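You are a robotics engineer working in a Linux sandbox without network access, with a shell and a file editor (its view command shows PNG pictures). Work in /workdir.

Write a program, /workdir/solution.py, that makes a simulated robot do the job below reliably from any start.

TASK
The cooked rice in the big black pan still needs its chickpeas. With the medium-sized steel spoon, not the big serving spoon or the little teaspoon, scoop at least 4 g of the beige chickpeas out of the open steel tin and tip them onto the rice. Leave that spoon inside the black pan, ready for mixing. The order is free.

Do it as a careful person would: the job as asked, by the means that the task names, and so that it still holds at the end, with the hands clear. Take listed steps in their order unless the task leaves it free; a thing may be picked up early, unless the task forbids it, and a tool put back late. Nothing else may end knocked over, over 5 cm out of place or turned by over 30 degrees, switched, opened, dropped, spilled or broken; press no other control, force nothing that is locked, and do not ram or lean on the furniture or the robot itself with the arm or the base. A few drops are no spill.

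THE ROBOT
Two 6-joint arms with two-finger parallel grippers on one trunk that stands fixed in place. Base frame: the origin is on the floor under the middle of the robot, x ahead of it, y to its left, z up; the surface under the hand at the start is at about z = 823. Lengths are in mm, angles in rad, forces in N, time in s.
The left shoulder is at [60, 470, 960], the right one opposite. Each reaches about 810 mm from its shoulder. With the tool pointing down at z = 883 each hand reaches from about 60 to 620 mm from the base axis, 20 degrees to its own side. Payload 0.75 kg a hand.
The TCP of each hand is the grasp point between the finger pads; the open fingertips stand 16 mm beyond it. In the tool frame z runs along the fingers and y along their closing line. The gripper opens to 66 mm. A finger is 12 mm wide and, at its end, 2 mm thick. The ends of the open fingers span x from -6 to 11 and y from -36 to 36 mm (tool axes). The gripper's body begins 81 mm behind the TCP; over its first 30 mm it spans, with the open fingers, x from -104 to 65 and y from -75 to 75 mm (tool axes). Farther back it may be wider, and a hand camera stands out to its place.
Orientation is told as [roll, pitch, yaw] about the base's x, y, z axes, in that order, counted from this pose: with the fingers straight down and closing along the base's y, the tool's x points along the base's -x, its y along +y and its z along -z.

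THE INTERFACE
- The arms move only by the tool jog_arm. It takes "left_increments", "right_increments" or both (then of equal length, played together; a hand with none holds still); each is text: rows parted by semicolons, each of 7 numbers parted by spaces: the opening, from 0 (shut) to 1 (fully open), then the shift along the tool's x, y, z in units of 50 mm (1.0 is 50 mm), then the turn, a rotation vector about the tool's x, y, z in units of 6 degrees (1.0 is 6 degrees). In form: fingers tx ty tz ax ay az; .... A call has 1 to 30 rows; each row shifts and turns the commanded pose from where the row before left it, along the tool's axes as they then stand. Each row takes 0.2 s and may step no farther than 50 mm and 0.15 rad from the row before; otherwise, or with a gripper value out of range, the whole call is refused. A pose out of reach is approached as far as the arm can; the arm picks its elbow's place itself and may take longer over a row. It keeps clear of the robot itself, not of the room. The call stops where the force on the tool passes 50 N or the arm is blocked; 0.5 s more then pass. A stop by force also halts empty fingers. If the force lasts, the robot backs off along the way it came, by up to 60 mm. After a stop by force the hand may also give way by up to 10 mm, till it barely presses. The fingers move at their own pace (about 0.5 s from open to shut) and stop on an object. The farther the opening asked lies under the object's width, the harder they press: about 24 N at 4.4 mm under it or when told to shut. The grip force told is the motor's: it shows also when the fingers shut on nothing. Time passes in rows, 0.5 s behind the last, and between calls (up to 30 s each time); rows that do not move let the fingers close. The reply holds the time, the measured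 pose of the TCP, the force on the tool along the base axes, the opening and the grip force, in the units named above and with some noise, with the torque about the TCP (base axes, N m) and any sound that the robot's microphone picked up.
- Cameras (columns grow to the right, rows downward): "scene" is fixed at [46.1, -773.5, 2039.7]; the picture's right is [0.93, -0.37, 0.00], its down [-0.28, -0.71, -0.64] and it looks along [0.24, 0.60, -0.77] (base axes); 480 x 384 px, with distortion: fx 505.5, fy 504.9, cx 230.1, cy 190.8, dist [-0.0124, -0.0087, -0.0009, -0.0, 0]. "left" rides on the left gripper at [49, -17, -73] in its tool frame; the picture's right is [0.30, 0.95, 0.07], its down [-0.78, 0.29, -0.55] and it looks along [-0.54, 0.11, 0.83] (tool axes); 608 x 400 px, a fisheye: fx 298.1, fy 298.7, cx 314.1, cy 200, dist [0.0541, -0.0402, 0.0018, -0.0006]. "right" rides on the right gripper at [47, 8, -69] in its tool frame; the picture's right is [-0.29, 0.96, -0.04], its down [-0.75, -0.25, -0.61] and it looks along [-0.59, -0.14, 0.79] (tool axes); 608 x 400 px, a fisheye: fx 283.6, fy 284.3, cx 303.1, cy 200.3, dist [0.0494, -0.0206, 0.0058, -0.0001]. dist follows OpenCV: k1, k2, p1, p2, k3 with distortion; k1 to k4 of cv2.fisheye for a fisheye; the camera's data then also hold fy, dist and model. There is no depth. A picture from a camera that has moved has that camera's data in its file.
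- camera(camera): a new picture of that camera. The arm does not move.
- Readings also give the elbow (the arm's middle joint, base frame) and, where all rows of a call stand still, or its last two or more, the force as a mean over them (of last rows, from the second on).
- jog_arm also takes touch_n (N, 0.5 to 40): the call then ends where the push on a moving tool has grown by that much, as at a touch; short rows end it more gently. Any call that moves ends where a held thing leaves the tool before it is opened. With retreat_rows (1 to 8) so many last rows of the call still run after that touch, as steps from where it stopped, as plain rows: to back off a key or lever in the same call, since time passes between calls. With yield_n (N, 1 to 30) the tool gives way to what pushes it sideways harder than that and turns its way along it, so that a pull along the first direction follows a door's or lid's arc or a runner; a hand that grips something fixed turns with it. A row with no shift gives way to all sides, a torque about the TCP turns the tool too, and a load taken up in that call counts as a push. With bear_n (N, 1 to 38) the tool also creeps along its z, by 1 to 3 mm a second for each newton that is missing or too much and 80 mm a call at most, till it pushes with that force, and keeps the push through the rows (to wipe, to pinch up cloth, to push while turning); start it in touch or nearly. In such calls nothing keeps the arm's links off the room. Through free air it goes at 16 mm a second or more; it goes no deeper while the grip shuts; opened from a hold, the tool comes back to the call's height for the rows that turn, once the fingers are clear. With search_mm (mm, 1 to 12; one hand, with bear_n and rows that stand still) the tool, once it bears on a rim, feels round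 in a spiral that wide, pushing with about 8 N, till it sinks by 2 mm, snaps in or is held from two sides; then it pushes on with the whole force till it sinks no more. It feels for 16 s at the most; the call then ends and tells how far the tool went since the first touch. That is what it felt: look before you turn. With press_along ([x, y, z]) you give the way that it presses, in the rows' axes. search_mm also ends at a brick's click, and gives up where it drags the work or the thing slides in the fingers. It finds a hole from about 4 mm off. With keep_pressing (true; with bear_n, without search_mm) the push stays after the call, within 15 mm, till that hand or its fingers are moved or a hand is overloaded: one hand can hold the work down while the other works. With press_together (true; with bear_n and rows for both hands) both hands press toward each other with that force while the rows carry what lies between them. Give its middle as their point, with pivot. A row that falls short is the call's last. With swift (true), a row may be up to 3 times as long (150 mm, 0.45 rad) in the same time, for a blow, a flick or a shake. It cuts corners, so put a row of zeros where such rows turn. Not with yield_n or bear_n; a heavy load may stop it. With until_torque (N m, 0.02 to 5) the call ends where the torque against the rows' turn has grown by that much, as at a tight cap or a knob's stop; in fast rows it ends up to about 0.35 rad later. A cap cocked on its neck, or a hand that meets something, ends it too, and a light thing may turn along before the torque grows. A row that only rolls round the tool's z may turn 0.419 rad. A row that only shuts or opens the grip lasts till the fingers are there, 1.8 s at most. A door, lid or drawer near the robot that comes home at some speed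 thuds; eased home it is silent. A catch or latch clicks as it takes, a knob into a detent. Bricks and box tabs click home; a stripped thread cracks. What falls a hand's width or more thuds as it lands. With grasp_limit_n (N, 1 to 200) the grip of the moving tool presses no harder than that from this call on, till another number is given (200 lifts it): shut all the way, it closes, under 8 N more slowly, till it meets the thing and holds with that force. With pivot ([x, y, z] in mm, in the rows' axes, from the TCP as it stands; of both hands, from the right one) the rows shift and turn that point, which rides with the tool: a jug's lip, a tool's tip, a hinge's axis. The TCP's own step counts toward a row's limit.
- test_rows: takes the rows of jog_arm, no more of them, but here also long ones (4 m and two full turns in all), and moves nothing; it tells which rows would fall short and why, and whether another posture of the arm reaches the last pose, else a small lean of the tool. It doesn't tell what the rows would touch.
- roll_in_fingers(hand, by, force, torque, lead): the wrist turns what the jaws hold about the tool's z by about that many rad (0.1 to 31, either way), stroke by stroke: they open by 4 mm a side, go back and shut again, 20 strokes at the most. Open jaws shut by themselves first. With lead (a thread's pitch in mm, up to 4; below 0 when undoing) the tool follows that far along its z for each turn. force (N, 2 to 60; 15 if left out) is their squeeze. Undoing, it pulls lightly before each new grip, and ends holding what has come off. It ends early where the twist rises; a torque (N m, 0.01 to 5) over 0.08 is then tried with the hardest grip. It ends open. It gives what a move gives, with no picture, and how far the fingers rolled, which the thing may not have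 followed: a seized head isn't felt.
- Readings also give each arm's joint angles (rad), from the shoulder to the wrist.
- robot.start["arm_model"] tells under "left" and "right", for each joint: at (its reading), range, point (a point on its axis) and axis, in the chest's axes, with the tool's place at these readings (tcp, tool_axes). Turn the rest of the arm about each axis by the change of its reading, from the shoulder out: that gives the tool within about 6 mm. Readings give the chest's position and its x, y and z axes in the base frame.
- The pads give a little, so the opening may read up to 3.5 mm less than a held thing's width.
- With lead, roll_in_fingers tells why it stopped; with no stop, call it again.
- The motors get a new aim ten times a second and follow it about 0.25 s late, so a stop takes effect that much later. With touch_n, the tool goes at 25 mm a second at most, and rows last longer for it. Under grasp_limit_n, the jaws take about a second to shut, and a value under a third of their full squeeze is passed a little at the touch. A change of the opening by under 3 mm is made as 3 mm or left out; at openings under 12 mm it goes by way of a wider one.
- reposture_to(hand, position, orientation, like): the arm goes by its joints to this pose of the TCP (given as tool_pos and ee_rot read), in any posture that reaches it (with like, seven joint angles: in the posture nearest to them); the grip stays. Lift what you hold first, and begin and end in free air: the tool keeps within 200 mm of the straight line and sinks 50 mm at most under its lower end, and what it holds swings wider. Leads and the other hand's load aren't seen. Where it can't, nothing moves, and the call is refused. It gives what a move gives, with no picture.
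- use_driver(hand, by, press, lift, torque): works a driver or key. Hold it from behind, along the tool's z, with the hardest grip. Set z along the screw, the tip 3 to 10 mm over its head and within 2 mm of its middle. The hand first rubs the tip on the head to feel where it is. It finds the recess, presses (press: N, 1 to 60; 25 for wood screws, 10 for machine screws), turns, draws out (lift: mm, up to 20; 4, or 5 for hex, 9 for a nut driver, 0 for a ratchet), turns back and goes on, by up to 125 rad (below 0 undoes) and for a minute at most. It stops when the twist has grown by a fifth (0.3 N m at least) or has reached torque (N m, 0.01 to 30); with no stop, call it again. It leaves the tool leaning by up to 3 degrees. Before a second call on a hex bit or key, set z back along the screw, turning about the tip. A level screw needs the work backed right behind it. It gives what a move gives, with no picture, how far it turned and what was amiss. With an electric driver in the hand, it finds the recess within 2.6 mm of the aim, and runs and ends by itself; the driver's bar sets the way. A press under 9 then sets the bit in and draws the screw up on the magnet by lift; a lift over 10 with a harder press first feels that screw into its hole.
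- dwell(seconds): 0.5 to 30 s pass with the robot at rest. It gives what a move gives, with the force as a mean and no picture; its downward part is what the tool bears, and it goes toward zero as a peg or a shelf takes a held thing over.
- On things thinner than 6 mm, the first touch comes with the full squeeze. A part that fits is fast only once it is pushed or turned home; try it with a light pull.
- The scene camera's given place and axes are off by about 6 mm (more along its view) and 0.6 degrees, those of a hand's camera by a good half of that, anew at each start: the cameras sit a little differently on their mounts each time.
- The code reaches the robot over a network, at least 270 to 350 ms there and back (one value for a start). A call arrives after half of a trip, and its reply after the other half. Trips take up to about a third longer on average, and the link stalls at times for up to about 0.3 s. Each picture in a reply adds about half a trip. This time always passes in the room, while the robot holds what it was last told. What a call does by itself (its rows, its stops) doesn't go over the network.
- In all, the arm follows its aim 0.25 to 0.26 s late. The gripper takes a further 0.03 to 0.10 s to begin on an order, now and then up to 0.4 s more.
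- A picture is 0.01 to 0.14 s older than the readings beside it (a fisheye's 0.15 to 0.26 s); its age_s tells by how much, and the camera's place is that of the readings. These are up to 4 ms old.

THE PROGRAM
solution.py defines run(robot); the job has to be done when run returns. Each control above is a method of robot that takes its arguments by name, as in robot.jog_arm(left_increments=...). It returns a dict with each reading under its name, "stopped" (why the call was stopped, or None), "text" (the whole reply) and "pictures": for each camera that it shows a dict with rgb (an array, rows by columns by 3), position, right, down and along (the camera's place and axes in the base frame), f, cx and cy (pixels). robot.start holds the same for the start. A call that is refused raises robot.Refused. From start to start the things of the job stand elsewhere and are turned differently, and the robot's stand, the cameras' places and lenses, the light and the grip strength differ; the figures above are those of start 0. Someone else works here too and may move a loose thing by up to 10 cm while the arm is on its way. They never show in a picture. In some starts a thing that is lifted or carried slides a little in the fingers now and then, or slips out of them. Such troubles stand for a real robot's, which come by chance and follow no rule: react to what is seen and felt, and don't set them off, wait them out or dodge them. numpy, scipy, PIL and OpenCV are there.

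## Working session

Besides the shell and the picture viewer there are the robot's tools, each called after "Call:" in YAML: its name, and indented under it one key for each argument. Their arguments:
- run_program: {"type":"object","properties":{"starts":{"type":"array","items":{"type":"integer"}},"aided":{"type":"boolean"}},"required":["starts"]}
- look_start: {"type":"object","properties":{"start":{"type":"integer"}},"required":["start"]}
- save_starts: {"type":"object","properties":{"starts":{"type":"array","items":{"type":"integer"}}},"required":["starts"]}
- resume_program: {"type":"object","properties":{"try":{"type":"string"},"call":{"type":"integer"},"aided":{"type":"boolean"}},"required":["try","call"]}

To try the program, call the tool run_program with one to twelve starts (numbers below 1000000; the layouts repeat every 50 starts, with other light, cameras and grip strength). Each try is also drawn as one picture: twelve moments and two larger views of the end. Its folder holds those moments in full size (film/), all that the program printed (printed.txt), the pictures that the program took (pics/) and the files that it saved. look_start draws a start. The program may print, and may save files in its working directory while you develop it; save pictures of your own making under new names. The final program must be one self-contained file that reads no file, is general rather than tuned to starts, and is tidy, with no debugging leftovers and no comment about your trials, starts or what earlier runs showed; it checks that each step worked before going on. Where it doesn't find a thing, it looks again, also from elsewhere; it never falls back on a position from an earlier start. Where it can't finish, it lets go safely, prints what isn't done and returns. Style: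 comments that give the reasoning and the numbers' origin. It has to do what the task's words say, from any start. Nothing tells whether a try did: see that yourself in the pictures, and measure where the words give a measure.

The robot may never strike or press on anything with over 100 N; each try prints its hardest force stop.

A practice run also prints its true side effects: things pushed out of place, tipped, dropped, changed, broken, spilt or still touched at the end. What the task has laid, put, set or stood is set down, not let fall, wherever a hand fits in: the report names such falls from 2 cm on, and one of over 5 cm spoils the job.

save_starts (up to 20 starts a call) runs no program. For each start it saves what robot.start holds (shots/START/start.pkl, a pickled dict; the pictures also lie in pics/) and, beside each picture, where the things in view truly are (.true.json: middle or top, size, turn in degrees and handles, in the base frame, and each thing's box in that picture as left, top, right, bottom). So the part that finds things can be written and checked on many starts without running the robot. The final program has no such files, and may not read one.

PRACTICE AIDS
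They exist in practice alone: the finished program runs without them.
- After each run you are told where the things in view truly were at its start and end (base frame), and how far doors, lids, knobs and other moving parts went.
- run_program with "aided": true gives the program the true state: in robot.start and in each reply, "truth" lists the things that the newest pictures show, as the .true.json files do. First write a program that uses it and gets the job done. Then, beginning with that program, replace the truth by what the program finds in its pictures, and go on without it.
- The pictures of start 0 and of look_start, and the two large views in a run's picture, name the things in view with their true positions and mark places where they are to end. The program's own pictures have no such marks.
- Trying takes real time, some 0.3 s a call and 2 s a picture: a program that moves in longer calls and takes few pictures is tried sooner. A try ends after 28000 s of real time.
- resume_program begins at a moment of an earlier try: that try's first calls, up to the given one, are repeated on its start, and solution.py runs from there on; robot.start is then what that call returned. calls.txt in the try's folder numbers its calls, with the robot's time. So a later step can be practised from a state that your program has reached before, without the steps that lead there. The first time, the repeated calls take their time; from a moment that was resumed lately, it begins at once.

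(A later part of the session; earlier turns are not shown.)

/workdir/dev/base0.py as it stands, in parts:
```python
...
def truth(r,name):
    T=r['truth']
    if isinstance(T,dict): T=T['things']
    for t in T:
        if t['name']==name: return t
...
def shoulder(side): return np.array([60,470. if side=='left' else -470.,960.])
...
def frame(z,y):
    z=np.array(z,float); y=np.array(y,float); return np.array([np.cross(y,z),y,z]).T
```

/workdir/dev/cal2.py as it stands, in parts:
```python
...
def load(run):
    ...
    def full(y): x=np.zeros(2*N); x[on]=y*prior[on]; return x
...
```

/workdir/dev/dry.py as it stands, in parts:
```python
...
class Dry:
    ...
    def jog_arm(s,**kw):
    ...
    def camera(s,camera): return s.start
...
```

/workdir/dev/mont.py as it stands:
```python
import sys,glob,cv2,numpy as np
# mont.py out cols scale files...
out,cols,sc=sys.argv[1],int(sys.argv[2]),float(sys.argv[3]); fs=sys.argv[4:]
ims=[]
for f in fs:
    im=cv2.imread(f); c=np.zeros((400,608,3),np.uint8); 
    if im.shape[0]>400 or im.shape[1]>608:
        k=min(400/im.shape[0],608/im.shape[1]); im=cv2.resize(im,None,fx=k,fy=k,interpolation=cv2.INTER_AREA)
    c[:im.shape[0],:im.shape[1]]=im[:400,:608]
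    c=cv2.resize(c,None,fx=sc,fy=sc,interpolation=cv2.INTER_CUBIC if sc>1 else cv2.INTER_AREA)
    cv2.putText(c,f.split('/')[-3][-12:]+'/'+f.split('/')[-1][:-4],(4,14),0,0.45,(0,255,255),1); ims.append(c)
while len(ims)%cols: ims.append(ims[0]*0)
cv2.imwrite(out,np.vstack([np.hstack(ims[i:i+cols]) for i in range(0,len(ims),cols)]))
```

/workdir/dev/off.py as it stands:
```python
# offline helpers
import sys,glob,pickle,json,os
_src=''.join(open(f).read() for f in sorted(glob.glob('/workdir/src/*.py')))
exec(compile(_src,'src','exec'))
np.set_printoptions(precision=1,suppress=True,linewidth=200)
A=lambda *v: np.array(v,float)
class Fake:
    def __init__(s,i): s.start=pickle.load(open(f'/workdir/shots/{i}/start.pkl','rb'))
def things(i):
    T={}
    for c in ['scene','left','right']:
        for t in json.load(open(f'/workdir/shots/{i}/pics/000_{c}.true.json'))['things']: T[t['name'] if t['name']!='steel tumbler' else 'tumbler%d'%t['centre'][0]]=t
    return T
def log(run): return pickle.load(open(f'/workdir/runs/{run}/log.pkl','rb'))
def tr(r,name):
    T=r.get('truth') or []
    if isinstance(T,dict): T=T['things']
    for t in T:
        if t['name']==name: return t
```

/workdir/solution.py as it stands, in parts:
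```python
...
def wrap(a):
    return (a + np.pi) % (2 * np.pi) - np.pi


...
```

```bash
cd /workdir && python dev/mont.py /tmp/m.png 3 1.0 shots/{1,5,13}/pics/000_scene.png shots/{1,5,13}/pics/000_right.png shots/{1,5,13}/pics/000_left.png; ls runs/014_start1 runs/014_start1/pics | head -30; cat shots/1/pics/000_scene.true.json | head -80
```

```text
runs/014_start1:
calls.txt
film
film.png
log.pkl
pics
printed.txt
solution.py
trace.txt

runs/014_start1/pics:
000_left.json
000_left.png
000_right.json
000_right.png
000_scene.json
000_scene.png
004_scene.json
004_scene.png
006_left.json
006_left.png
009_left.json
009_left.png
011_left.json
011_left.png
014_left.json
014_left.png
016_left.json
016_left.png
019_left.json
{"time_s": 0.0, "things": [{"name": "spoon", "centre": [291.0, -346.0, 829.0], "size": [189.0, 39.0, 18.0], "yaw": 103.0, "tilt": 0, "foot_top_z": [821.0, 838.0], "handles": [[297.0, -371.0, 829.0]], "box": [239, 127, 269, 161]}, {"name": "chickpea tin", "centre": [404.0, -180.0, 871.0], "size": [84.0, 84.0, 100.0], "yaw": 93.0, "tilt": 0, "foot_top_z": [821.0, 921.0], "box": [201, 145, 236, 197]}, {"name": "black cooking pan", "centre": [442.0, 124.0, 877.0], "size": [369.0, 312.0, 113.0], "yaw": -37.0, "tilt": 0, "foot_top_z": [821.0, 934.0], "handles": [[622.0, 87.0, 920.0], [263.0, 161.0, 920.0]], "box": [113, 202, 315, 348]}, {"name": "steel tumbler", "centre": [523.0, -165.0, 867.0], "size": [74.0, 72.0, 92.0], "yaw": -97.0, "tilt": 0, "foot_top_z": [821.0, 912.0], "box": [153, 157, 184, 201]}, {"name": "steel tumbler", "centre": [516.0, -286.0, 867.0], "size": [74.0, 72.0, 92.0], "yaw": -58.0, "tilt": 0, "foot_top_z": [821.0, 912.0], "box": [156, 129, 185, 161]}]}
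```

View /tmp/m.png

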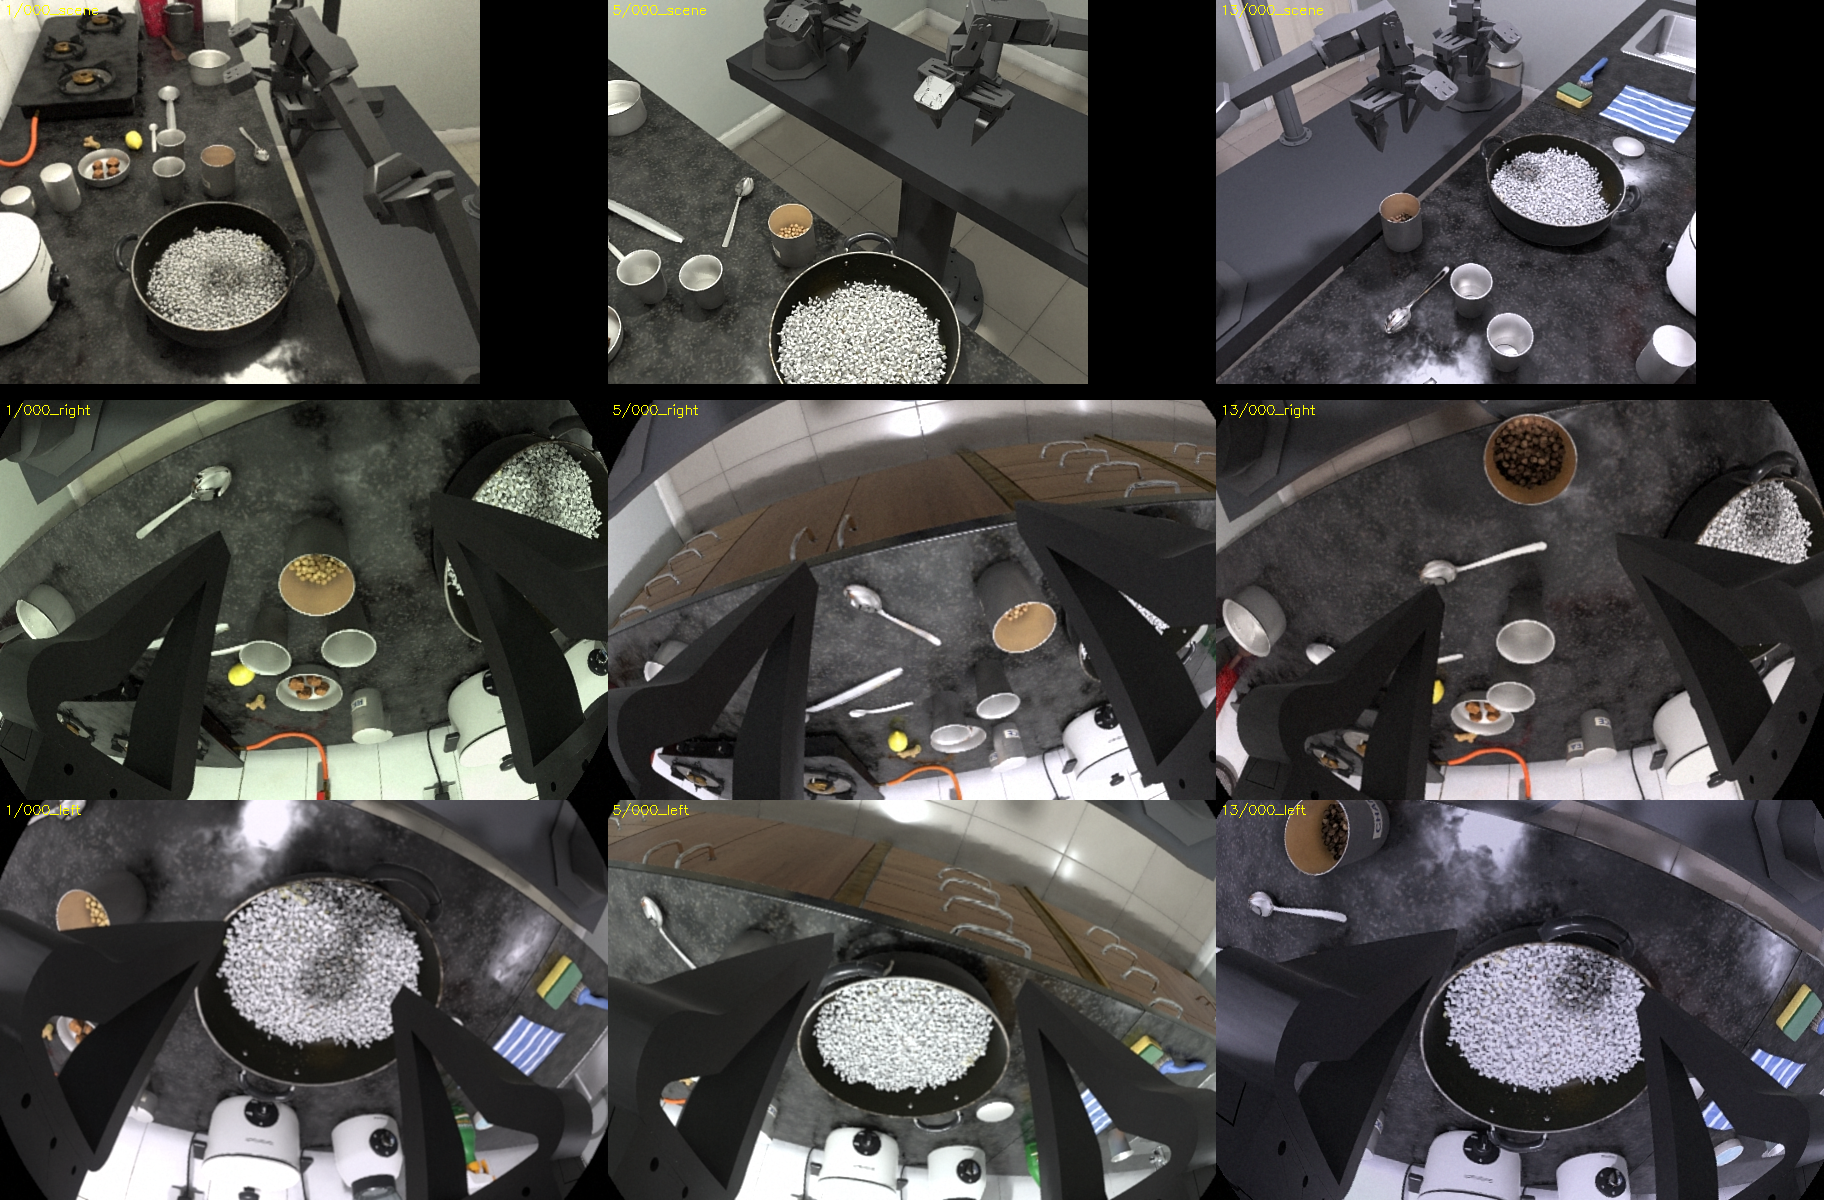

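```bash
cd /workdir && mkdir -p old && cp -r src old/src0 && cp dev/wrap.py dev/off.py dev/dry.py old/ &&
cat > src/a_head.py <<'EOF'
"""Scoop chickpeas from the tin onto the rice and leave the spoon in the pan.

The tin is narrow and deep, so the spoon has to be held like a pen, by the flat faces of its
handle. Off the counter it can only be taken by its edges. Hence the steps:
1. Both hands look round. The pictures tell the errors of the joint readings and where things are.
2. The right hand picks the spoon up, lets the left hand hold it, and takes it anew by its faces.
3. It scoops and tips spoonfuls onto the rice till enough chickpeas are seen there.
4. The left hand, which is nearer to the pan, takes the spoon over and lays it on the rice.
Lengths are in mm and angles in rad.
"""
import itertools

import cv2
import numpy as np
from scipy import ndimage, optimize
from scipy.spatial.transform import Rotation

DEG = np.pi / 180
X, Y, Z = np.eye(3)


class Trouble(Exception):
    """A step did not work out; the text says what was seen or felt."""


# ---------------------------------------------------------------- geometry

class Pose:
    """A place with its axes (the columns). pose @ b carries a pose or points b out of its frame."""

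    def __init__(self, at=(0, 0, 0), axes=np.eye(3)):
        self.at, self.axes = np.array(at, float), axes
        self.x, self.y, self.z = axes.T

    def __matmul__(self, other):
        if isinstance(other, Pose):
            return Pose(self @ other.at, self.axes @ other.axes)
        return self.at + other @ self.axes.T

    @property
    def inverse(self):
        return Pose(-self.at @ self.axes, self.axes.T)

    def turn_to(self, other):
        """Rotation vector, in this pose's axes, that leads to the other's axes."""
        return Rotation.from_matrix(self.axes.T @ other.axes).as_rotvec()

    def toward(self, other, share):
        return Pose(self.at + (other.at - self.at) * share, self.axes) @ turn(self.turn_to(other) * share)


def shift(vector):
    return Pose(vector)


def turn(vector):
    return Pose(axes=Rotation.from_rotvec(vector).as_matrix())


def pointing(along, closing):
    """A hand with its fingers pointing along one direction and closing along another."""
    return Pose(axes=np.array([np.cross(closing, along), closing, along]).T)


def heading(azimuth):
    return np.stack([np.cos(azimuth), np.sin(azimuth), 0 * azimuth], -1)


def azimuth_of(v):
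    return np.arctan2(v[1], v[0])


def norm(v):
    return np.linalg.norm(v, axis=-1)


def grid(half_x, half_y, step):
    """A 2-D array of points round the origin in the plane z = 0; x grows along the first index."""
    x, y = np.meshgrid(*(step * np.arange(-(h // step), h // step + 1) for h in (half_x, half_y)), indexing="ij")
    return np.stack([x, y, 0.0 * x], -1)


DOWN = pointing(-Z, Y)  # the hand at roll = pitch = yaw = 0
EOF
cat > src/b_arm.py <<'EOF'


# -------------------------------------------------------------------- arms

# Link lengths, the upper arm's built-in bend and the joint ranges, from robot.start["arm_model"].
UPPER_ARM, FOREARM, HAND, BEND = 305.9, 300.0, 199.8, 0.1959
JOINT_RANGE = np.array([[-3.05, 3.05], [-1.81, 1.22], [0.04, 3.10], [-3.05, 3.05], [-1.83, 2.19], [-3.05, 3.05]])
WRIST_TO_TOOL = pointing(X, Y)
FULL_OPENING = 66.0


class Arm:
    """One arm, steered in joint space.

    Each joint reads off by a constant angle (offset), which calibrate() finds. Each also sticks
    until its command is some way ahead of it, so it is commanded ahead by its lag for the way it
    is turning; the lags are re-learnt from the readings after each free move.
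    """

    def __init__(self, rig, side):
        self.rig, self.side = rig, side
        self.shoulder = np.array([60.0, 470.0 if side == "left" else -470.0, 960.0])
        self.offset = np.zeros(6)
        self.mount = np.zeros(6)  # error of the hand camera's given place: shift and turn, in tool axes
        self.width = self.opening
        # Reading minus command at rest, after turning up (+1) and down (-1): typical values.
        self.lag = {1: np.array([-6.0, -14, -10, 3, -1, -8]) / 1000, -1: np.array([2.0, 28, 10, 8, 9, 0]) / 1000}
        self.forget_command()

    @property
    def opening(self):
        return self.rig.reading[self.side + "_opening"]

    @property
    def read_joints(self):
        """The six moving joints; the third reading is a dummy, and the left arm counts mirrored."""
        q = np.delete(self.rig.reading[self.side + "_joint angles"], 2)
        return q * [-1, 1, 1, -1, 1, -1] if self.side == "left" else q

    @property
    def joints(self):
        return self.read_joints + self.offset

    @property
    def pose(self):
        return self.forward(self.joints)

    def forget_command(self):
        """At the start and after a stop, the robot's commanded pose is the one that it reads."""
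        axes = Rotation.from_euler("xyz", self.rig.reading[self.side + "_ee_rot"]).as_matrix()
        self.command = Pose(self.rig.reading[self.side + "_tool_pos"], axes) @ DOWN
        self.aim = self.read_joints
        self.way = np.zeros(6, int)

    def forward(self, q):
        upper, fore = q[1] + BEND, q[1] + q[2]
        wrist = (heading(q[0]) * (UPPER_ARM * np.sin(upper) + FOREARM * np.sin(fore))
                 + Z * (UPPER_ARM * np.cos(upper) + FOREARM * np.cos(fore)))
        axes = Rotation.from_euler("ZY", [q[0], fore - np.pi / 2]) * Rotation.from_euler("XYX", q[3:])
        return Pose(self.shoulder + wrist, axes.as_matrix()) @ WRIST_TO_TOOL @ shift(HAND * Z)

    def solve(self, pose):
        """Joint angles for a pose (elbow up, wrist bent as at the start), or None if out of reach."""
        wrist = pose.at - HAND * pose.z - self.shoulder
        d = norm(wrist)
        if not 100 < d < UPPER_ARM + FOREARM - 4:
            return None
        upper = np.arccos(wrist[2] / d) - np.arccos((UPPER_ARM**2 + d**2 - FOREARM**2) / (2 * UPPER_ARM * d))
        fore = upper + np.pi - np.arccos((UPPER_ARM**2 + FOREARM**2 - d**2) / (2 * UPPER_ARM * FOREARM))
        forearm = Rotation.from_euler("ZY", [azimuth_of(wrist), fore - np.pi / 2]).as_matrix()
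        m = forearm.T @ pose.axes @ WRIST_TO_TOOL.axes.T
        q = np.array([azimuth_of(wrist), upper - BEND, fore - upper + BEND, np.arctan2(m[1, 0], -m[2, 0]),
                      np.arccos(np.clip(m[0, 0], -1, 1)), np.arctan2(m[0, 1], m[0, 2])])
        # 0.05 rad is left for commanding ahead; a wrist straighter than 0.2 rad would whirl round.
        read = q - self.offset
        inside = np.all(read > JOINT_RANGE[:, 0] + 0.05) and np.all(read < JOINT_RANGE[:, 1] - 0.05)
        return q if inside and min(q[4], read[4]) > 0.2 else None

    def plan(self, poses, start=None):
        """Joint path along straight lines through the poses, or None if a part is out of reach."""
        if start is None:
            path = [self.solve(poses[0])]
        else:
            path, poses = [start], [self.forward(start), *poses]
        for a, b in zip(poses, poses[1:]):
            n = int(max(norm(b.at - a.at) / 15, norm(a.turn_to(b)) / 0.06)) + 1
            path += [self.solve(a.toward(b, (i + 1) / n)) for i in range(n)]
        if any(q is None for q in path) or np.abs(np.diff(path, axis=0)).max(initial=0) > 0.6:
            return None
        return np.array(path)

    def _rows_to(self, pose):
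        """jog_arm rows from the commanded pose to a new one, each within 50 mm and 0.15 rad."""
        old, self.command = self.command, pose
        step, spin = pose.at - old.at, old.turn_to(pose)
        n = int(max(norm(step) / 49, norm(spin) / 0.148)) + 1
        return [[*(step @ old.toward(pose, i / n).axes / n / 50), *(spin / n / (6 * DEG))] for i in range(n)]

    def _send(self, rows):
        for i in range(0, len(rows), 30):
            text = ";".join(" ".join(f"{v:.6f}" for v in (min(self.width / FULL_OPENING, 1), *row))
                            for row in rows[i:i + 30])
            reply = self.rig.reading = self.rig.robot.jog_arm(**{self.side + "_increments": text})
            if reply["stopped"] or "out of reach" in reply["text"]:
                self.forget_command()
                raise Trouble(f"the {self.side} arm stopped: {reply['stopped'] or 'out of reach'}")

    def _play(self, path, learn):
        """One row for each joint vector of the path, commanded ahead by the lags."""
        reached, turned_at = self.joints, self.joints
        rows = []
        for q in path:
            for j, change in enumerate(q - reached):
                # A joint is not reversed for less than 3 mrad (1.5 mm at the tool).
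                if change * self.way[j] > 0 or abs(change) > 0.003:
                    if change * self.way[j] <= 0:
                        turned_at[j] = reached[j]
                    self.way[j], reached[j] = np.sign(change), q[j]
                    self.aim[j] = q[j] - self.offset[j] - self.lag[self.way[j]][j]
            rows += self._rows_to(self.forward(self.aim))
        self._send(rows)
        for j in np.flatnonzero(self.way if learn else []):
            way = self.way[j]
            surprise = self.read_joints[j] - self.aim[j] - self.lag[way][j]
            # A joint that has not moved only shows that its lag is at least this large.
            if (self.joints[j] - turned_at[j]) * way > 0.002 or surprise * way < 0:
                self.lag[way][j] += 0.7 * np.clip(surprise, -0.02, 0.02)

    def follow(self, path, speed=150.0, spin=0.6, learn=True):
        """Run a joint path at about speed (mm/s) and spin (rad/s), easing in and out of each call."""
        poses = [self.forward(q) for q in path]
        rows = np.cumsum([0] + [max(norm(b.at - a.at) / speed, norm(a.turn_to(b)) / spin) / 0.2 + 1e-6
                                for a, b in zip(poses, poses[1:])])
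        calls = int(rows[-1] / 25) + 1
        n = int(rows[-1] / calls) + 4
        pace = np.minimum(np.minimum(np.arange(n), np.arange(n)[::-1]) + 0.5, 3)
        for call in range(calls):
            at = (call + np.cumsum(pace) / pace.sum()) * rows[-1] / calls
            self._play(np.array([np.interp(at, rows, column) for column in path.T]).T, learn)

    def move(self, *poses, within=None, **options):
        """Go straight through the poses; with within (mm), correct the last up to three times."""
        path = self.plan(poses, self.joints)
        if path is None:
            raise Trouble(f"a move of the {self.side} arm is out of reach")
        self.follow(path, **options)
        for _ in range(3 if within else 0):
            if norm(self.pose.at - poses[-1].at) > within:
                self._play([path[-1]] * 2, True)

    def swing(self, pose, **options):
        """Go to a pose by turning all joints evenly, which never winds up the wrist."""
        goal = self.solve(pose)
        if goal is None:
            raise Trouble(f"a pose of the {self.side} arm is out of reach")
        self.follow(np.linspace(self.joints, goal, 25), **{"speed": 200, "spin": 0.68, **options})

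    def park(self):
        """Wait in front of the arm's own shoulder, out of the other arm's way."""
        self.swing(shift([230, self.shoulder[1], 1120]) @ DOWN)

    def grip(self, width):
        """Open to a width in mm, or shut with 0; gives the opening that results."""
        self.width = width
        self._send([[0] * 6])
        return self.opening

    def look(self):
        return Picture(self.rig.robot.camera(camera=self.side)["pictures"][self.side], self)


class Rig:
    """The robot with its newest readings."""

    def __init__(self, robot):
        self.robot = robot
        self.reading = robot.start
        self.left, self.right = Arm(self, "left"), Arm(self, "right")
EOF
cat > src/c_picture.py <<'EOF'


# ----------------------------------------------------------------- pictures

class Picture:
    """A hand camera's picture with the fisheye model of that camera."""

    def __init__(self, data, arm):
        self.rgb = np.asarray(data["rgb"], np.float32)
        self.gray = self.rgb.mean(axis=2)
        self.focal = np.array([data["f"], data["fy"]])
        self.centre = np.array([data["cx"], data["cy"]])
        self.dist = np.array(data["dist"], float)
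        self.arm, self.read_joints, self.opening = arm, arm.read_joints, arm.opening
        u, _, vt = np.linalg.svd(np.array([data["right"], data["down"], data["along"]], float).T)
        self.on_tool = arm.forward(self.read_joints).inverse @ Pose(data["position"], u @ vt)
        self.place()

    def place(self):
        """Work out where the camera truly was, with what is known of the arm's errors by now."""
        arm = self.arm
        self.tool = arm.forward(self.read_joints + arm.offset)
        self.pose = (self.tool @ shift(self.on_tool.at + arm.mount[:3]) @ turn(arm.mount[3:])
                     @ Pose(axes=self.on_tool.axes))
        return self.pose

    def _stretch(self, angle):
        # The lens polynomial holds as far as the picture's corners, 1.3 rad off the axis.
        return np.polyval([*self.dist[3::-1], 1], np.minimum(angle, 1.3) ** 2)

    def project(self, points):
        local = self.pose.inverse @ points
        off_axis = norm(local[..., :2]) + 1e-9
        angle = np.arctan2(off_axis, local[..., 2])
        return local[..., :2] * (angle * self._stretch(angle) / off_axis)[..., None] * self.focal + self.centre

    def rays(self, pixels):
        """Unit directions, in the camera's axes, in which the pixels look."""
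        flat = (pixels - self.centre) / self.focal
        angle = radius = norm(flat) + 1e-9
        for _ in range(8):
            angle = radius / self._stretch(angle)
        return np.column_stack([flat * (np.sin(angle) / radius)[:, None], np.cos(angle)])

    def sample(self, image, points):
        """The image's values where a 2-D array of points in the room shows in it; 0 outside it."""
        pixels = self.project(points).astype(np.float32)
        return cv2.remap(image, pixels[..., 0], pixels[..., 1], cv2.INTER_LINEAR)
EOF
cat > src/d_calib.py <<'EOF'


# -------------------------------------------------------------- calibration

# Hand poses for looking round: x, y, z, then azimuth, lean from straight down and roll in degrees.
# They turn every wrist joint widely while the counter and the wall stay in view of both hands, and
# they keep the hands 150 mm or more over the counter. The last ones look straight down.
LOOK_ROUND = {
    "left": [(250, 280, 1090, -20, 60, -60), (440, 60, 1060, -70, 80, -60), (280, 50, 1100, -90, 70, -60),
             (240, 20, 1120, -50, 10, -120), (410, -10, 1140, -50, 50, -30), (350, -40, 1060, -20, 60, 150),
             (330, 60, 1120, 0, 0, 0), (430, 140, 1110, 0, 0, 0), (400, 280, 1130, 0, 0, 0)],
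    "right": [(350, -360, 1110, 0, 40, -30), (340, -300, 1040, 10, 60, -60), (320, -340, 1080, 50, 60, 120),
              (330, -150, 1060, -20, 30, 30), (300, -30, 1050, 20, 50, 30), (310, 0, 1130, 20, 50, 30),
              (240, -70, 1090, 50, 10, -30), (270, -80, 1130, -20, 10, -30),
              (400, -160, 1120, 0, 0, 0), (420, -340, 1130, 0, 0, 0), (240, -270, 1130, 0, 0, 0)]}
# Expected size of each unknown of an arm: six joint offsets, then the camera's shift and turn.
# The wrist joints carry most of the stated 2 to 6 degrees; the camera's figures are stated, too.
EXPECTED_ERROR = np.r_[np.array([1, 0.4, 0.4, 3, 3, 3]) * DEG, 3, 3, 3, np.full(3, 0.3 * DEG)]


def view_pose(x, y, z, azimuth=0, lean=0, roll=0):
    return shift([x, y, z]) @ turn(azimuth * DEG * Z) @ turn(-lean * DEG * Y) @ DOWN @ turn(roll * DEG * Z)


def match_spots(pictures):
    """Spots seen in two pictures: the two pictures' numbers (n, 2) and the rays to them (n, 2, 3)."""
    sift = cv2.SIFT_create(1500, 3, 0.02, 10, 1.6, True)
    # The gamma brings out the speckles of the dark counter.
    found = [sift.detectAndCompute((255 * (p.gray / 255) ** 0.6).astype(np.uint8), None) for p in pictures]
    numbers, rays = [], []
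    for i, j in itertools.combinations(range(len(pictures)), 2):
        pixels = np.array([(found[i][0][best.queryIdx].pt, found[j][0][best.trainIdx].pt)
                           for best, second in cv2.BFMatcher().knnMatch(found[i][1], found[j][1], k=2)
                           if best.distance < 0.7 * second.distance]).reshape(-1, 2, 2)
        pixels = pixels[norm(pixels[:, 0] - pixels[:, 1]) > 5]  # what keeps its place is on the fingers
        numbers += [(i, j)] * len(pixels)
        rays += list(zip(pictures[i].rays(pixels[:, 0]), pictures[j].rays(pixels[:, 1])))
    return np.array(numbers), np.array(rays)


def calibrate(arms, pictures):
    """Set the arms' joint offsets and camera errors so that the rays to each matched spot meet.

    Gives the uncertainty (rad) that is left in the worst-known joint offset.
    """
    numbers, rays = match_spots(pictures)
    pair = numbers @ [len(pictures), 1]

    def misses(unknowns, used):
        """By how many pixels each pair of rays misses lying in one plane."""
        for arm, errors in zip(arms, unknowns.reshape(2, -1) * EXPECTED_ERROR):
            arm.offset, arm.mount = errors[:6], errors[6:]
        poses = [picture.place() for picture in pictures]
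        places = np.array([pose.at for pose in poses])[numbers[used]]
        both = np.einsum("nkij,nkj->nki", np.array([pose.axes for pose in poses])[numbers[used]], rays[used])
        normals = np.cross(np.diff(places, axis=1), both)
        return (normals[:, 0] * both[:, 1]).sum(axis=1) / norm(norm(normals)) * pictures[0].focal[0]

    def residuals(unknowns, used, scale):
        miss = misses(unknowns, used) / scale
        return np.r_[np.sign(miss) * np.sqrt(np.log1p(miss**2)), unknowns]  # Cauchy loss, then the priors

    unknowns = np.zeros(2 * len(EXPECTED_ERROR))
    # 6 degrees are 30 px; from there the gate narrows down to the noise of the spots.
    for gate, scale in ((30, 4), (8, 1.5), (2, 0.4)):
        used = np.abs(misses(unknowns, slice(None))) < gate
        used &= np.bincount(pair, used)[pair] >= 8  # fewer spots in a pair of pictures fit by chance
        fit = optimize.least_squares(residuals, unknowns, args=(used, scale), max_nfev=10)
        unknowns = fit.x
    misses(unknowns, used)
    spread = np.sqrt(np.diag(np.linalg.inv(fit.jac.T @ fit.jac))).reshape(2, -1) * EXPECTED_ERROR
    return spread[:, :6].max()
EOF
cat > dev/mk.sh <<'EOF'
#!/bin/bash
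# mk.sh files... : builds solution.py from src, the given files and the logging wrapper
cd /workdir; cat src/*.py "$@" dev/wrap.py > solution.py; python -c "import ast;ast.parse(open('solution.py').read())"
EOF
cat > dev/wrap.py <<'EOF'

# ======== development wrapper (not part of the final program) ========
import pickle, sys, traceback, time as _time
np.set_printoptions(precision=1, suppress=True, linewidth=200)
LOG = []
_out = open('trace.txt', 'w'); _print = print
def note(*a, **k): _print(*a, **k, file=_out, flush=True)
def print(*a, **k): note('>>', *a, **k); _print(*a, **k)
def _tag():
    f = sys._getframe(2); names = []
    while f:
        n = f.f_code.co_name
        if n in ('run', '_run'): break
        if n not in ('_send', '_play', 'follow', 'through', 'call', '<lambda>', '<listcomp>'): names.append(f'{n}')
        f = f.f_back
    return '/'.join(names[::-1][-3:])
class Spy:
    def __init__(s, robot):
        s._r = robot; s.Refused = robot.Refused; s.n = 0
        s.start = robot.start
        if 't' not in s.start:
            s.start = dict(robot.dwell(seconds=0.5)); s.n += 1
        s.last = s.start; s.truth = {}; s._take(s.start)
        LOG.append(dict(n=0, tag='start', kind='start', r=dict(s.start)))
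    def _take(s, r):
        T = r.get('truth') or []
        if isinstance(T, dict): T = T['things']
        for t in T: s.truth[t['name']] = dict(t, n=s.n)
        if 't' in r: s.last = r
    def __getattr__(s, name):
        def call(**kw):
            tag = _tag(); r = getattr(s._r, name)(**kw); s.n += 1; s._take(r)
            e = dict(n=s.n, tag=tag, kind=name, kw={k: v for k, v in kw.items() if 'incr' not in k}, r=dict(r))
            arm = sys._getframe(1).f_locals.get('self')
            if isinstance(arm, Arm): e.update(side=arm.side, offset=arm.offset.copy(), mount=arm.mount.copy())
            if name == 'jog_arm':
                side = arm.side; e.update(aim=arm.aim.copy(), way=arm.way.copy(), lag={k: v.copy() for k, v in arm.lag.items()}, cmd=(arm.command.at, arm.command.axes), width=arm.width)
                old = arm.rig.reading; arm.rig.reading = r; P = arm.pose; arm.rig.reading = old
                path = sys._getframe(2).f_locals.get('path'); o = f"  #{s.n} t{r['t']:.0f} {side[0].upper()} {tag} p{P.at}"
                if path is not None: o += f" err{P.at - arm.forward(path[-1]).at}"; e['goal'] = path[-1]
                o += f" op{r['left_opening']}/{r['right_opening']} F{np.round(r[side + '_wrist_force']).astype(int)}"
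                t = s.truth.get('spoon')
                if t and t['n'] == s.n and t.get('handles'):
                    h = np.array(t['handles'][0]); c = np.array(t['centre'])
                    if norm(c - P.at) < 130: o += f" | c{P.inverse @ c} h{P.inverse @ h} y{t['yaw']:.0f} t{t['tilt']}"
                if r['stopped']: o += ' STOP ' + r['stopped']
                snd = [l for l in r['text'].split('\n') if 'sound' in l.lower() or 'heard' in l.lower()]
                note(o, *snd)
            elif name == 'camera':
                e['reading'] = {k: v for k, v in s.last.items() if k not in ('pictures', 'text', 'truth', 'arm_model')}
                note(f"  #{s.n} cam {kw['camera']} {tag}")
            LOG.append(e); return r
        return call
_run = run
def run(robot):
    spy = Spy(robot)
    try: _run(spy)
    except Exception as e: note('CRASH', traceback.format_exc()); _print('CRASH', repr(e)[:150])
    finally: pickle.dump(LOG, open('log.pkl', 'wb')); note('CPU', _time.process_time())
EOF
cat >> dev/off.py <<'EOF'
def pictures(run,cal='last'):
    """rig and the Picture objects of a run, with the run's last calibration"""
    L=log(run); rig=Rig(type('F',(),dict(start=L[0]['r']))); out=[]
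    for e in L:
        if 'offset' in e and cal=='last': a=getattr(rig,e['side']); a.offset,a.mount=e['offset'],e['mount']
    T={}
    for e in L:
        t=e['r'].get('truth') or []
        for x in (t['things'] if isinstance(t,dict) else t): T[x['name']]=x
        if e['kind']=='camera' and e['kw']['camera']!='scene':
            s=e['kw']['camera']; rig.reading=e['reading']; P=Picture(e['r']['pictures'][s],getattr(rig,s)); P.n=e['n']; P.tag=e['tag']; P.truth=dict(T); P.e=e; out.append(P)
    return rig,out
EOF
cat > /tmp/t1.py <<'EOF'
exec(open('/workdir/dev/off.py').read())
import time
np.set_printoptions(precision=2)
def box(x,y,z): return np.array(list(itertools.product(x,y,z)),float)
G=np.vstack([box((-6,11),(-36,36),(16,)),box((-25,20),(-76,76),(-68,-98)),box((35,68),(-35,35),(-58,-100)),box((-115,-30),(-30,30),(-90,-138)),box((-35,35),(-35,35),(-200,-235))])
rig=Rig(Fake(8))
for a in (rig.left,rig.right):
    park=shift([230,a.shoulder[1],1120])@DOWN
    qs=[a.joints]+[a.solve(p) for p in [park]+[view_pose(*v) for v in LOOK_ROUND[a.side]]+[park]]
    for q0,q1 in zip(qs,qs[1:]):
        if q1 is None or q0 is None: print('unreach'); continue
        P=np.vstack([a.forward(q)@G for q in np.linspace(q0,q1,20)]); print(a.side,q1,P.min(0),P.max(0))
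rig,Ps=pictures('014_start1')
t=time.time(); print(calibrate((rig.right,rig.left),Ps[::2])/DEG,time.time()-t)
for a in (rig.right,rig.left): print(a.offset/DEG,a.mount[:3],a.mount[3:]/DEG)
print(pickle.load(open('/tmp/x_014_start1.pkl','rb')))
EOF
python /tmp/t1.py
```

```text
left [ 0.   -0.6   1.9   0.    1.83  0.  ] [ 162.    -26.31 1103.06] [ 469.05  546.   1406.67]
left [-1.36 -0.77  2.43  1.02  1.05 -2.41] [  31.91  226.03 1050.24] [ 351.71  546.   1355.  ]
left [-0.62  0.22  1.86 -1.98  0.65  1.14] [ 31.91  19.82 974.43] [ 519.24  423.17 1252.23]
left [-0.81 -0.08  1.97 -1.41  0.71  0.62] [203.61  18.78 997.14] [ 519.24  295.92 1225.65]
left [-1.21  0.39  0.83  0.06  1.75 -2.42] [ 151.35  -47.59 1052.01] [ 394.59  287.18 1359.73]
left [-0.96  0.29  1.15  0.1   0.83 -0.65] [ 151.35  -52.87 1087.67] [ 464.59  159.68 1359.73]
left [-1.3   0.41  1.34  1.05  0.94  1.22] [ 136.39 -107.34 1005.76] [ 464.59  159.68 1327.68]
unreach
unreach
unreach
left [ 0.   -0.6   1.9   0.    1.83  0.  ] [ 162.  204. 1104.] [ 515.   546.  1380.8]
right [ 0.   -0.6   1.9   0.    1.83  0.  ] [ 162. -546. 1104.] [ 425.98 -119.46 1371.36]
right [ 0.6  -0.54  2.06 -0.43  1.06  0.18] [ 162.  -546.  1077.1] [ 389.01 -276.52 1355.  ]
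right [ 0.91 -0.54  2.48 -1.19  0.67  0.47] [ 118.26 -435.82 1000.24] [ 388.32 -197.95 1320.75]
right [-0.02 -0.7   2.43  1.03  0.9   0.74] [ 118.26 -522.45  959.57] [ 373.41 -197.95 1238.91]
right [ 1.11  0.12  1.51 -0.52  1.46  2.03] [ 148.44 -522.45 1018.02] [ 405.96  -60.21 1287.66]
right [ 1.33  0.16  1.64 -0.88  0.97  1.88] [ 106.34 -238.11 1018.63] [ 370.19   27.98 1287.42]
right [ 1.32  0.25  1.25 -0.75  1.18  1.63] [ 106.34 -133.68 1018.63] [ 325.89   57.98 1317.68]
right [ 1.17  0.17  1.27 -0.05  1.54 -0.23] [ 116.34 -155.87 1066.61] [ 344.24   57.98 1329.73]
right [ 1.16  0.35  0.87 -0.18  1.91  0.92] [ 151.28 -156.4  1069.46] [ 372.14   37.83 1369.73]
right [0.74 0.44 0.73 0.   1.96 0.74] [ 181.73 -236.   1104.  ] [ 515.      4.92 1369.73]
right [0.35 0.11 1.19 0.   1.84 0.35] [ 332. -416. 1104.] [ 539.79  -84.   1365.53]
right [ 0.84 -0.27  1.63  0.    1.79  0.84] [ 172. -416. 1114.] [ 535.   -194.   1370.69]
right [ 0.   -0.6   1.9   0.    1.83  0.  ] [ 162. -546. 1104.] [ 375.4  -194.   1365.51]
0.29808042823127323 4.889901638031006
[-0.8  -0.31  0.18  3.34  0.62  2.51] [-0.12 -2.14  2.91] [-0.19 -0.25  0.05]
[-0.66  0.29 -0.39  3.29  3.93  3.47] [-3.71  0.59  1.58] [ 0.07 -0.3   0.  ]
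[-0.73 -0.47  0.29  3.33  0.61  2.46  0.03 -1.72  2.58 -0.14 -0.24  0.12  0.    0.    0.    0.    0.    0.    0.    0.    0.    0.    0.    0.   -0.74  0.19 -0.31  3.31  3.95  3.26 -3.97  0.79  0.42
  0.09 -0.21  0.19  0.    0.    0.    0.    0.    0.    0.    0.    0.    0.    0.    0.  ]
```

```bash
cd /workdir && python - <<'EOF'
s=open('src/d_calib.py').read()
s=s.replace("(330, 60, 1120, 0, 0, 0), (430, 140, 1110, 0, 0, 0), (400, 280, 1130, 0, 0, 0)","(300, 80, 1110, 0, 0, 0), (420, 170, 1110, 0, 0, 0), (400, 300, 1130, 0, 0, 0)").replace("(340, -300, 1040, 10, 60, -60)","(340, -300, 1065, 10, 60, -60)").replace("(320, -340, 1080, 50","(320, -340, 1095, 50").replace("(440, 60, 1060,","(440, 60, 1070,")
open('src/d_calib.py','w').write(s)
EOF
python /tmp/t1.py | head -24
cat > dev/e9.py <<'EOF'
def run(robot):
    rig=Rig(robot); arms=(rig.left,rig.right); pictures=[]
    for arm in arms: arm.park()
    for arm in arms:
        for view in LOOK_ROUND[arm.side]:
            arm.swing(view_pose(*view)); pictures.append(arm.look())
        if arm is rig.left: arm.park()
    print('spread',calibrate(arms,pictures)/DEG,[a.offset/DEG for a in arms])
    rig.right.look()
EOF
dev/mk.sh dev/e9.py
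```

```text
left [ 0.   -0.6   1.9   0.    1.83  0.  ] [ 162.    -26.31 1103.06] [ 469.05  546.   1406.67]
left [-1.36 -0.77  2.43  1.02  1.05 -2.41] [  31.91  226.03 1050.24] [ 351.71  546.   1355.  ]
left [-0.62  0.2   1.84 -1.95  0.64  1.1 ] [ 31.91  20.51 978.48] [ 519.24  423.17 1253.  ]
left [-0.81 -0.08  1.97 -1.41  0.71  0.62] [ 203.61   19.14 1007.14] [ 519.24  295.92 1225.65]
left [-1.21  0.39  0.83  0.06  1.75 -2.42] [ 151.35  -47.59 1052.01] [ 394.59  287.18 1359.73]
left [-0.96  0.29  1.15  0.1   0.83 -0.65] [ 151.35  -52.87 1087.67] [ 464.59  159.68 1359.73]
left [-1.3   0.41  1.34  1.05  0.94  1.22] [ 136.39 -107.34 1005.76] [ 464.59  159.68 1327.68]
left [-1.02  0.41  0.82  0.    1.91 -1.02] [ 136.39 -102.81 1005.76] [ 421.65  156.   1345.  ]
left [-0.69  0.47  0.73 -0.    1.94 -0.69] [ 232.    4. 1094.] [ 535.    246.   1345.13]
left [-0.46  0.1   1.21  0.    1.83 -0.46] [ 332.   94. 1094.] [ 535.93  376.   1365.  ]
left [ 0.   -0.6   1.9   0.    1.83  0.  ] [ 162.  224. 1104.] [ 515.    546.   1378.94]
right [ 0.   -0.6   1.9   0.    1.83  0.  ] [ 162. -546. 1104.] [ 425.98 -119.46 1371.36]
right [ 0.6  -0.54  2.06 -0.43  1.06  0.18] [ 162.  -546.  1077.1] [ 389.01 -276.52 1355.  ]
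right [ 0.91 -0.57  2.41 -1.08  0.72  0.33] [ 118.26 -435.82 1025.24] [ 385.65 -197.95 1320.75]
right [-0.02 -0.71  2.38  0.99  0.93  0.8 ] [ 118.26 -522.45  982.18] [ 373.18 -197.95 1253.91]
right [ 1.11  0.12  1.51 -0.52  1.46  2.03] [ 148.44 -522.45 1024.38] [ 405.83  -60.21 1290.05]
right [ 1.33  0.16  1.64 -0.88  0.97  1.88] [ 106.34 -238.11 1018.63] [ 370.19   27.98 1287.42]
right [ 1.32  0.25  1.25 -0.75  1.18  1.63] [ 106.34 -133.68 1018.63] [ 325.89   57.98 1317.68]
right [ 1.17  0.17  1.27 -0.05  1.54 -0.23] [ 116.34 -155.87 1066.61] [ 344.24   57.98 1329.73]
right [ 1.16  0.35  0.87 -0.18  1.91  0.92] [ 151.28 -156.4  1069.46] [ 372.14   37.83 1369.73]
right [0.74 0.44 0.73 0.   1.96 0.74] [ 181.73 -236.   1104.  ] [ 515.      4.92 1369.73]
right [0.35 0.11 1.19 0.   1.84 0.35] [ 332. -416. 1104.] [ 539.79  -84.   1365.53]
right [ 0.84 -0.27  1.63  0.    1.79  0.84] [ 172. -416. 1114.] [ 535.   -194.   1370.69]
right [ 0.   -0.6   1.9   0.    1.83  0.  ] [ 162. -546. 1104.] [ 375.4  -194.   1365.51]
```

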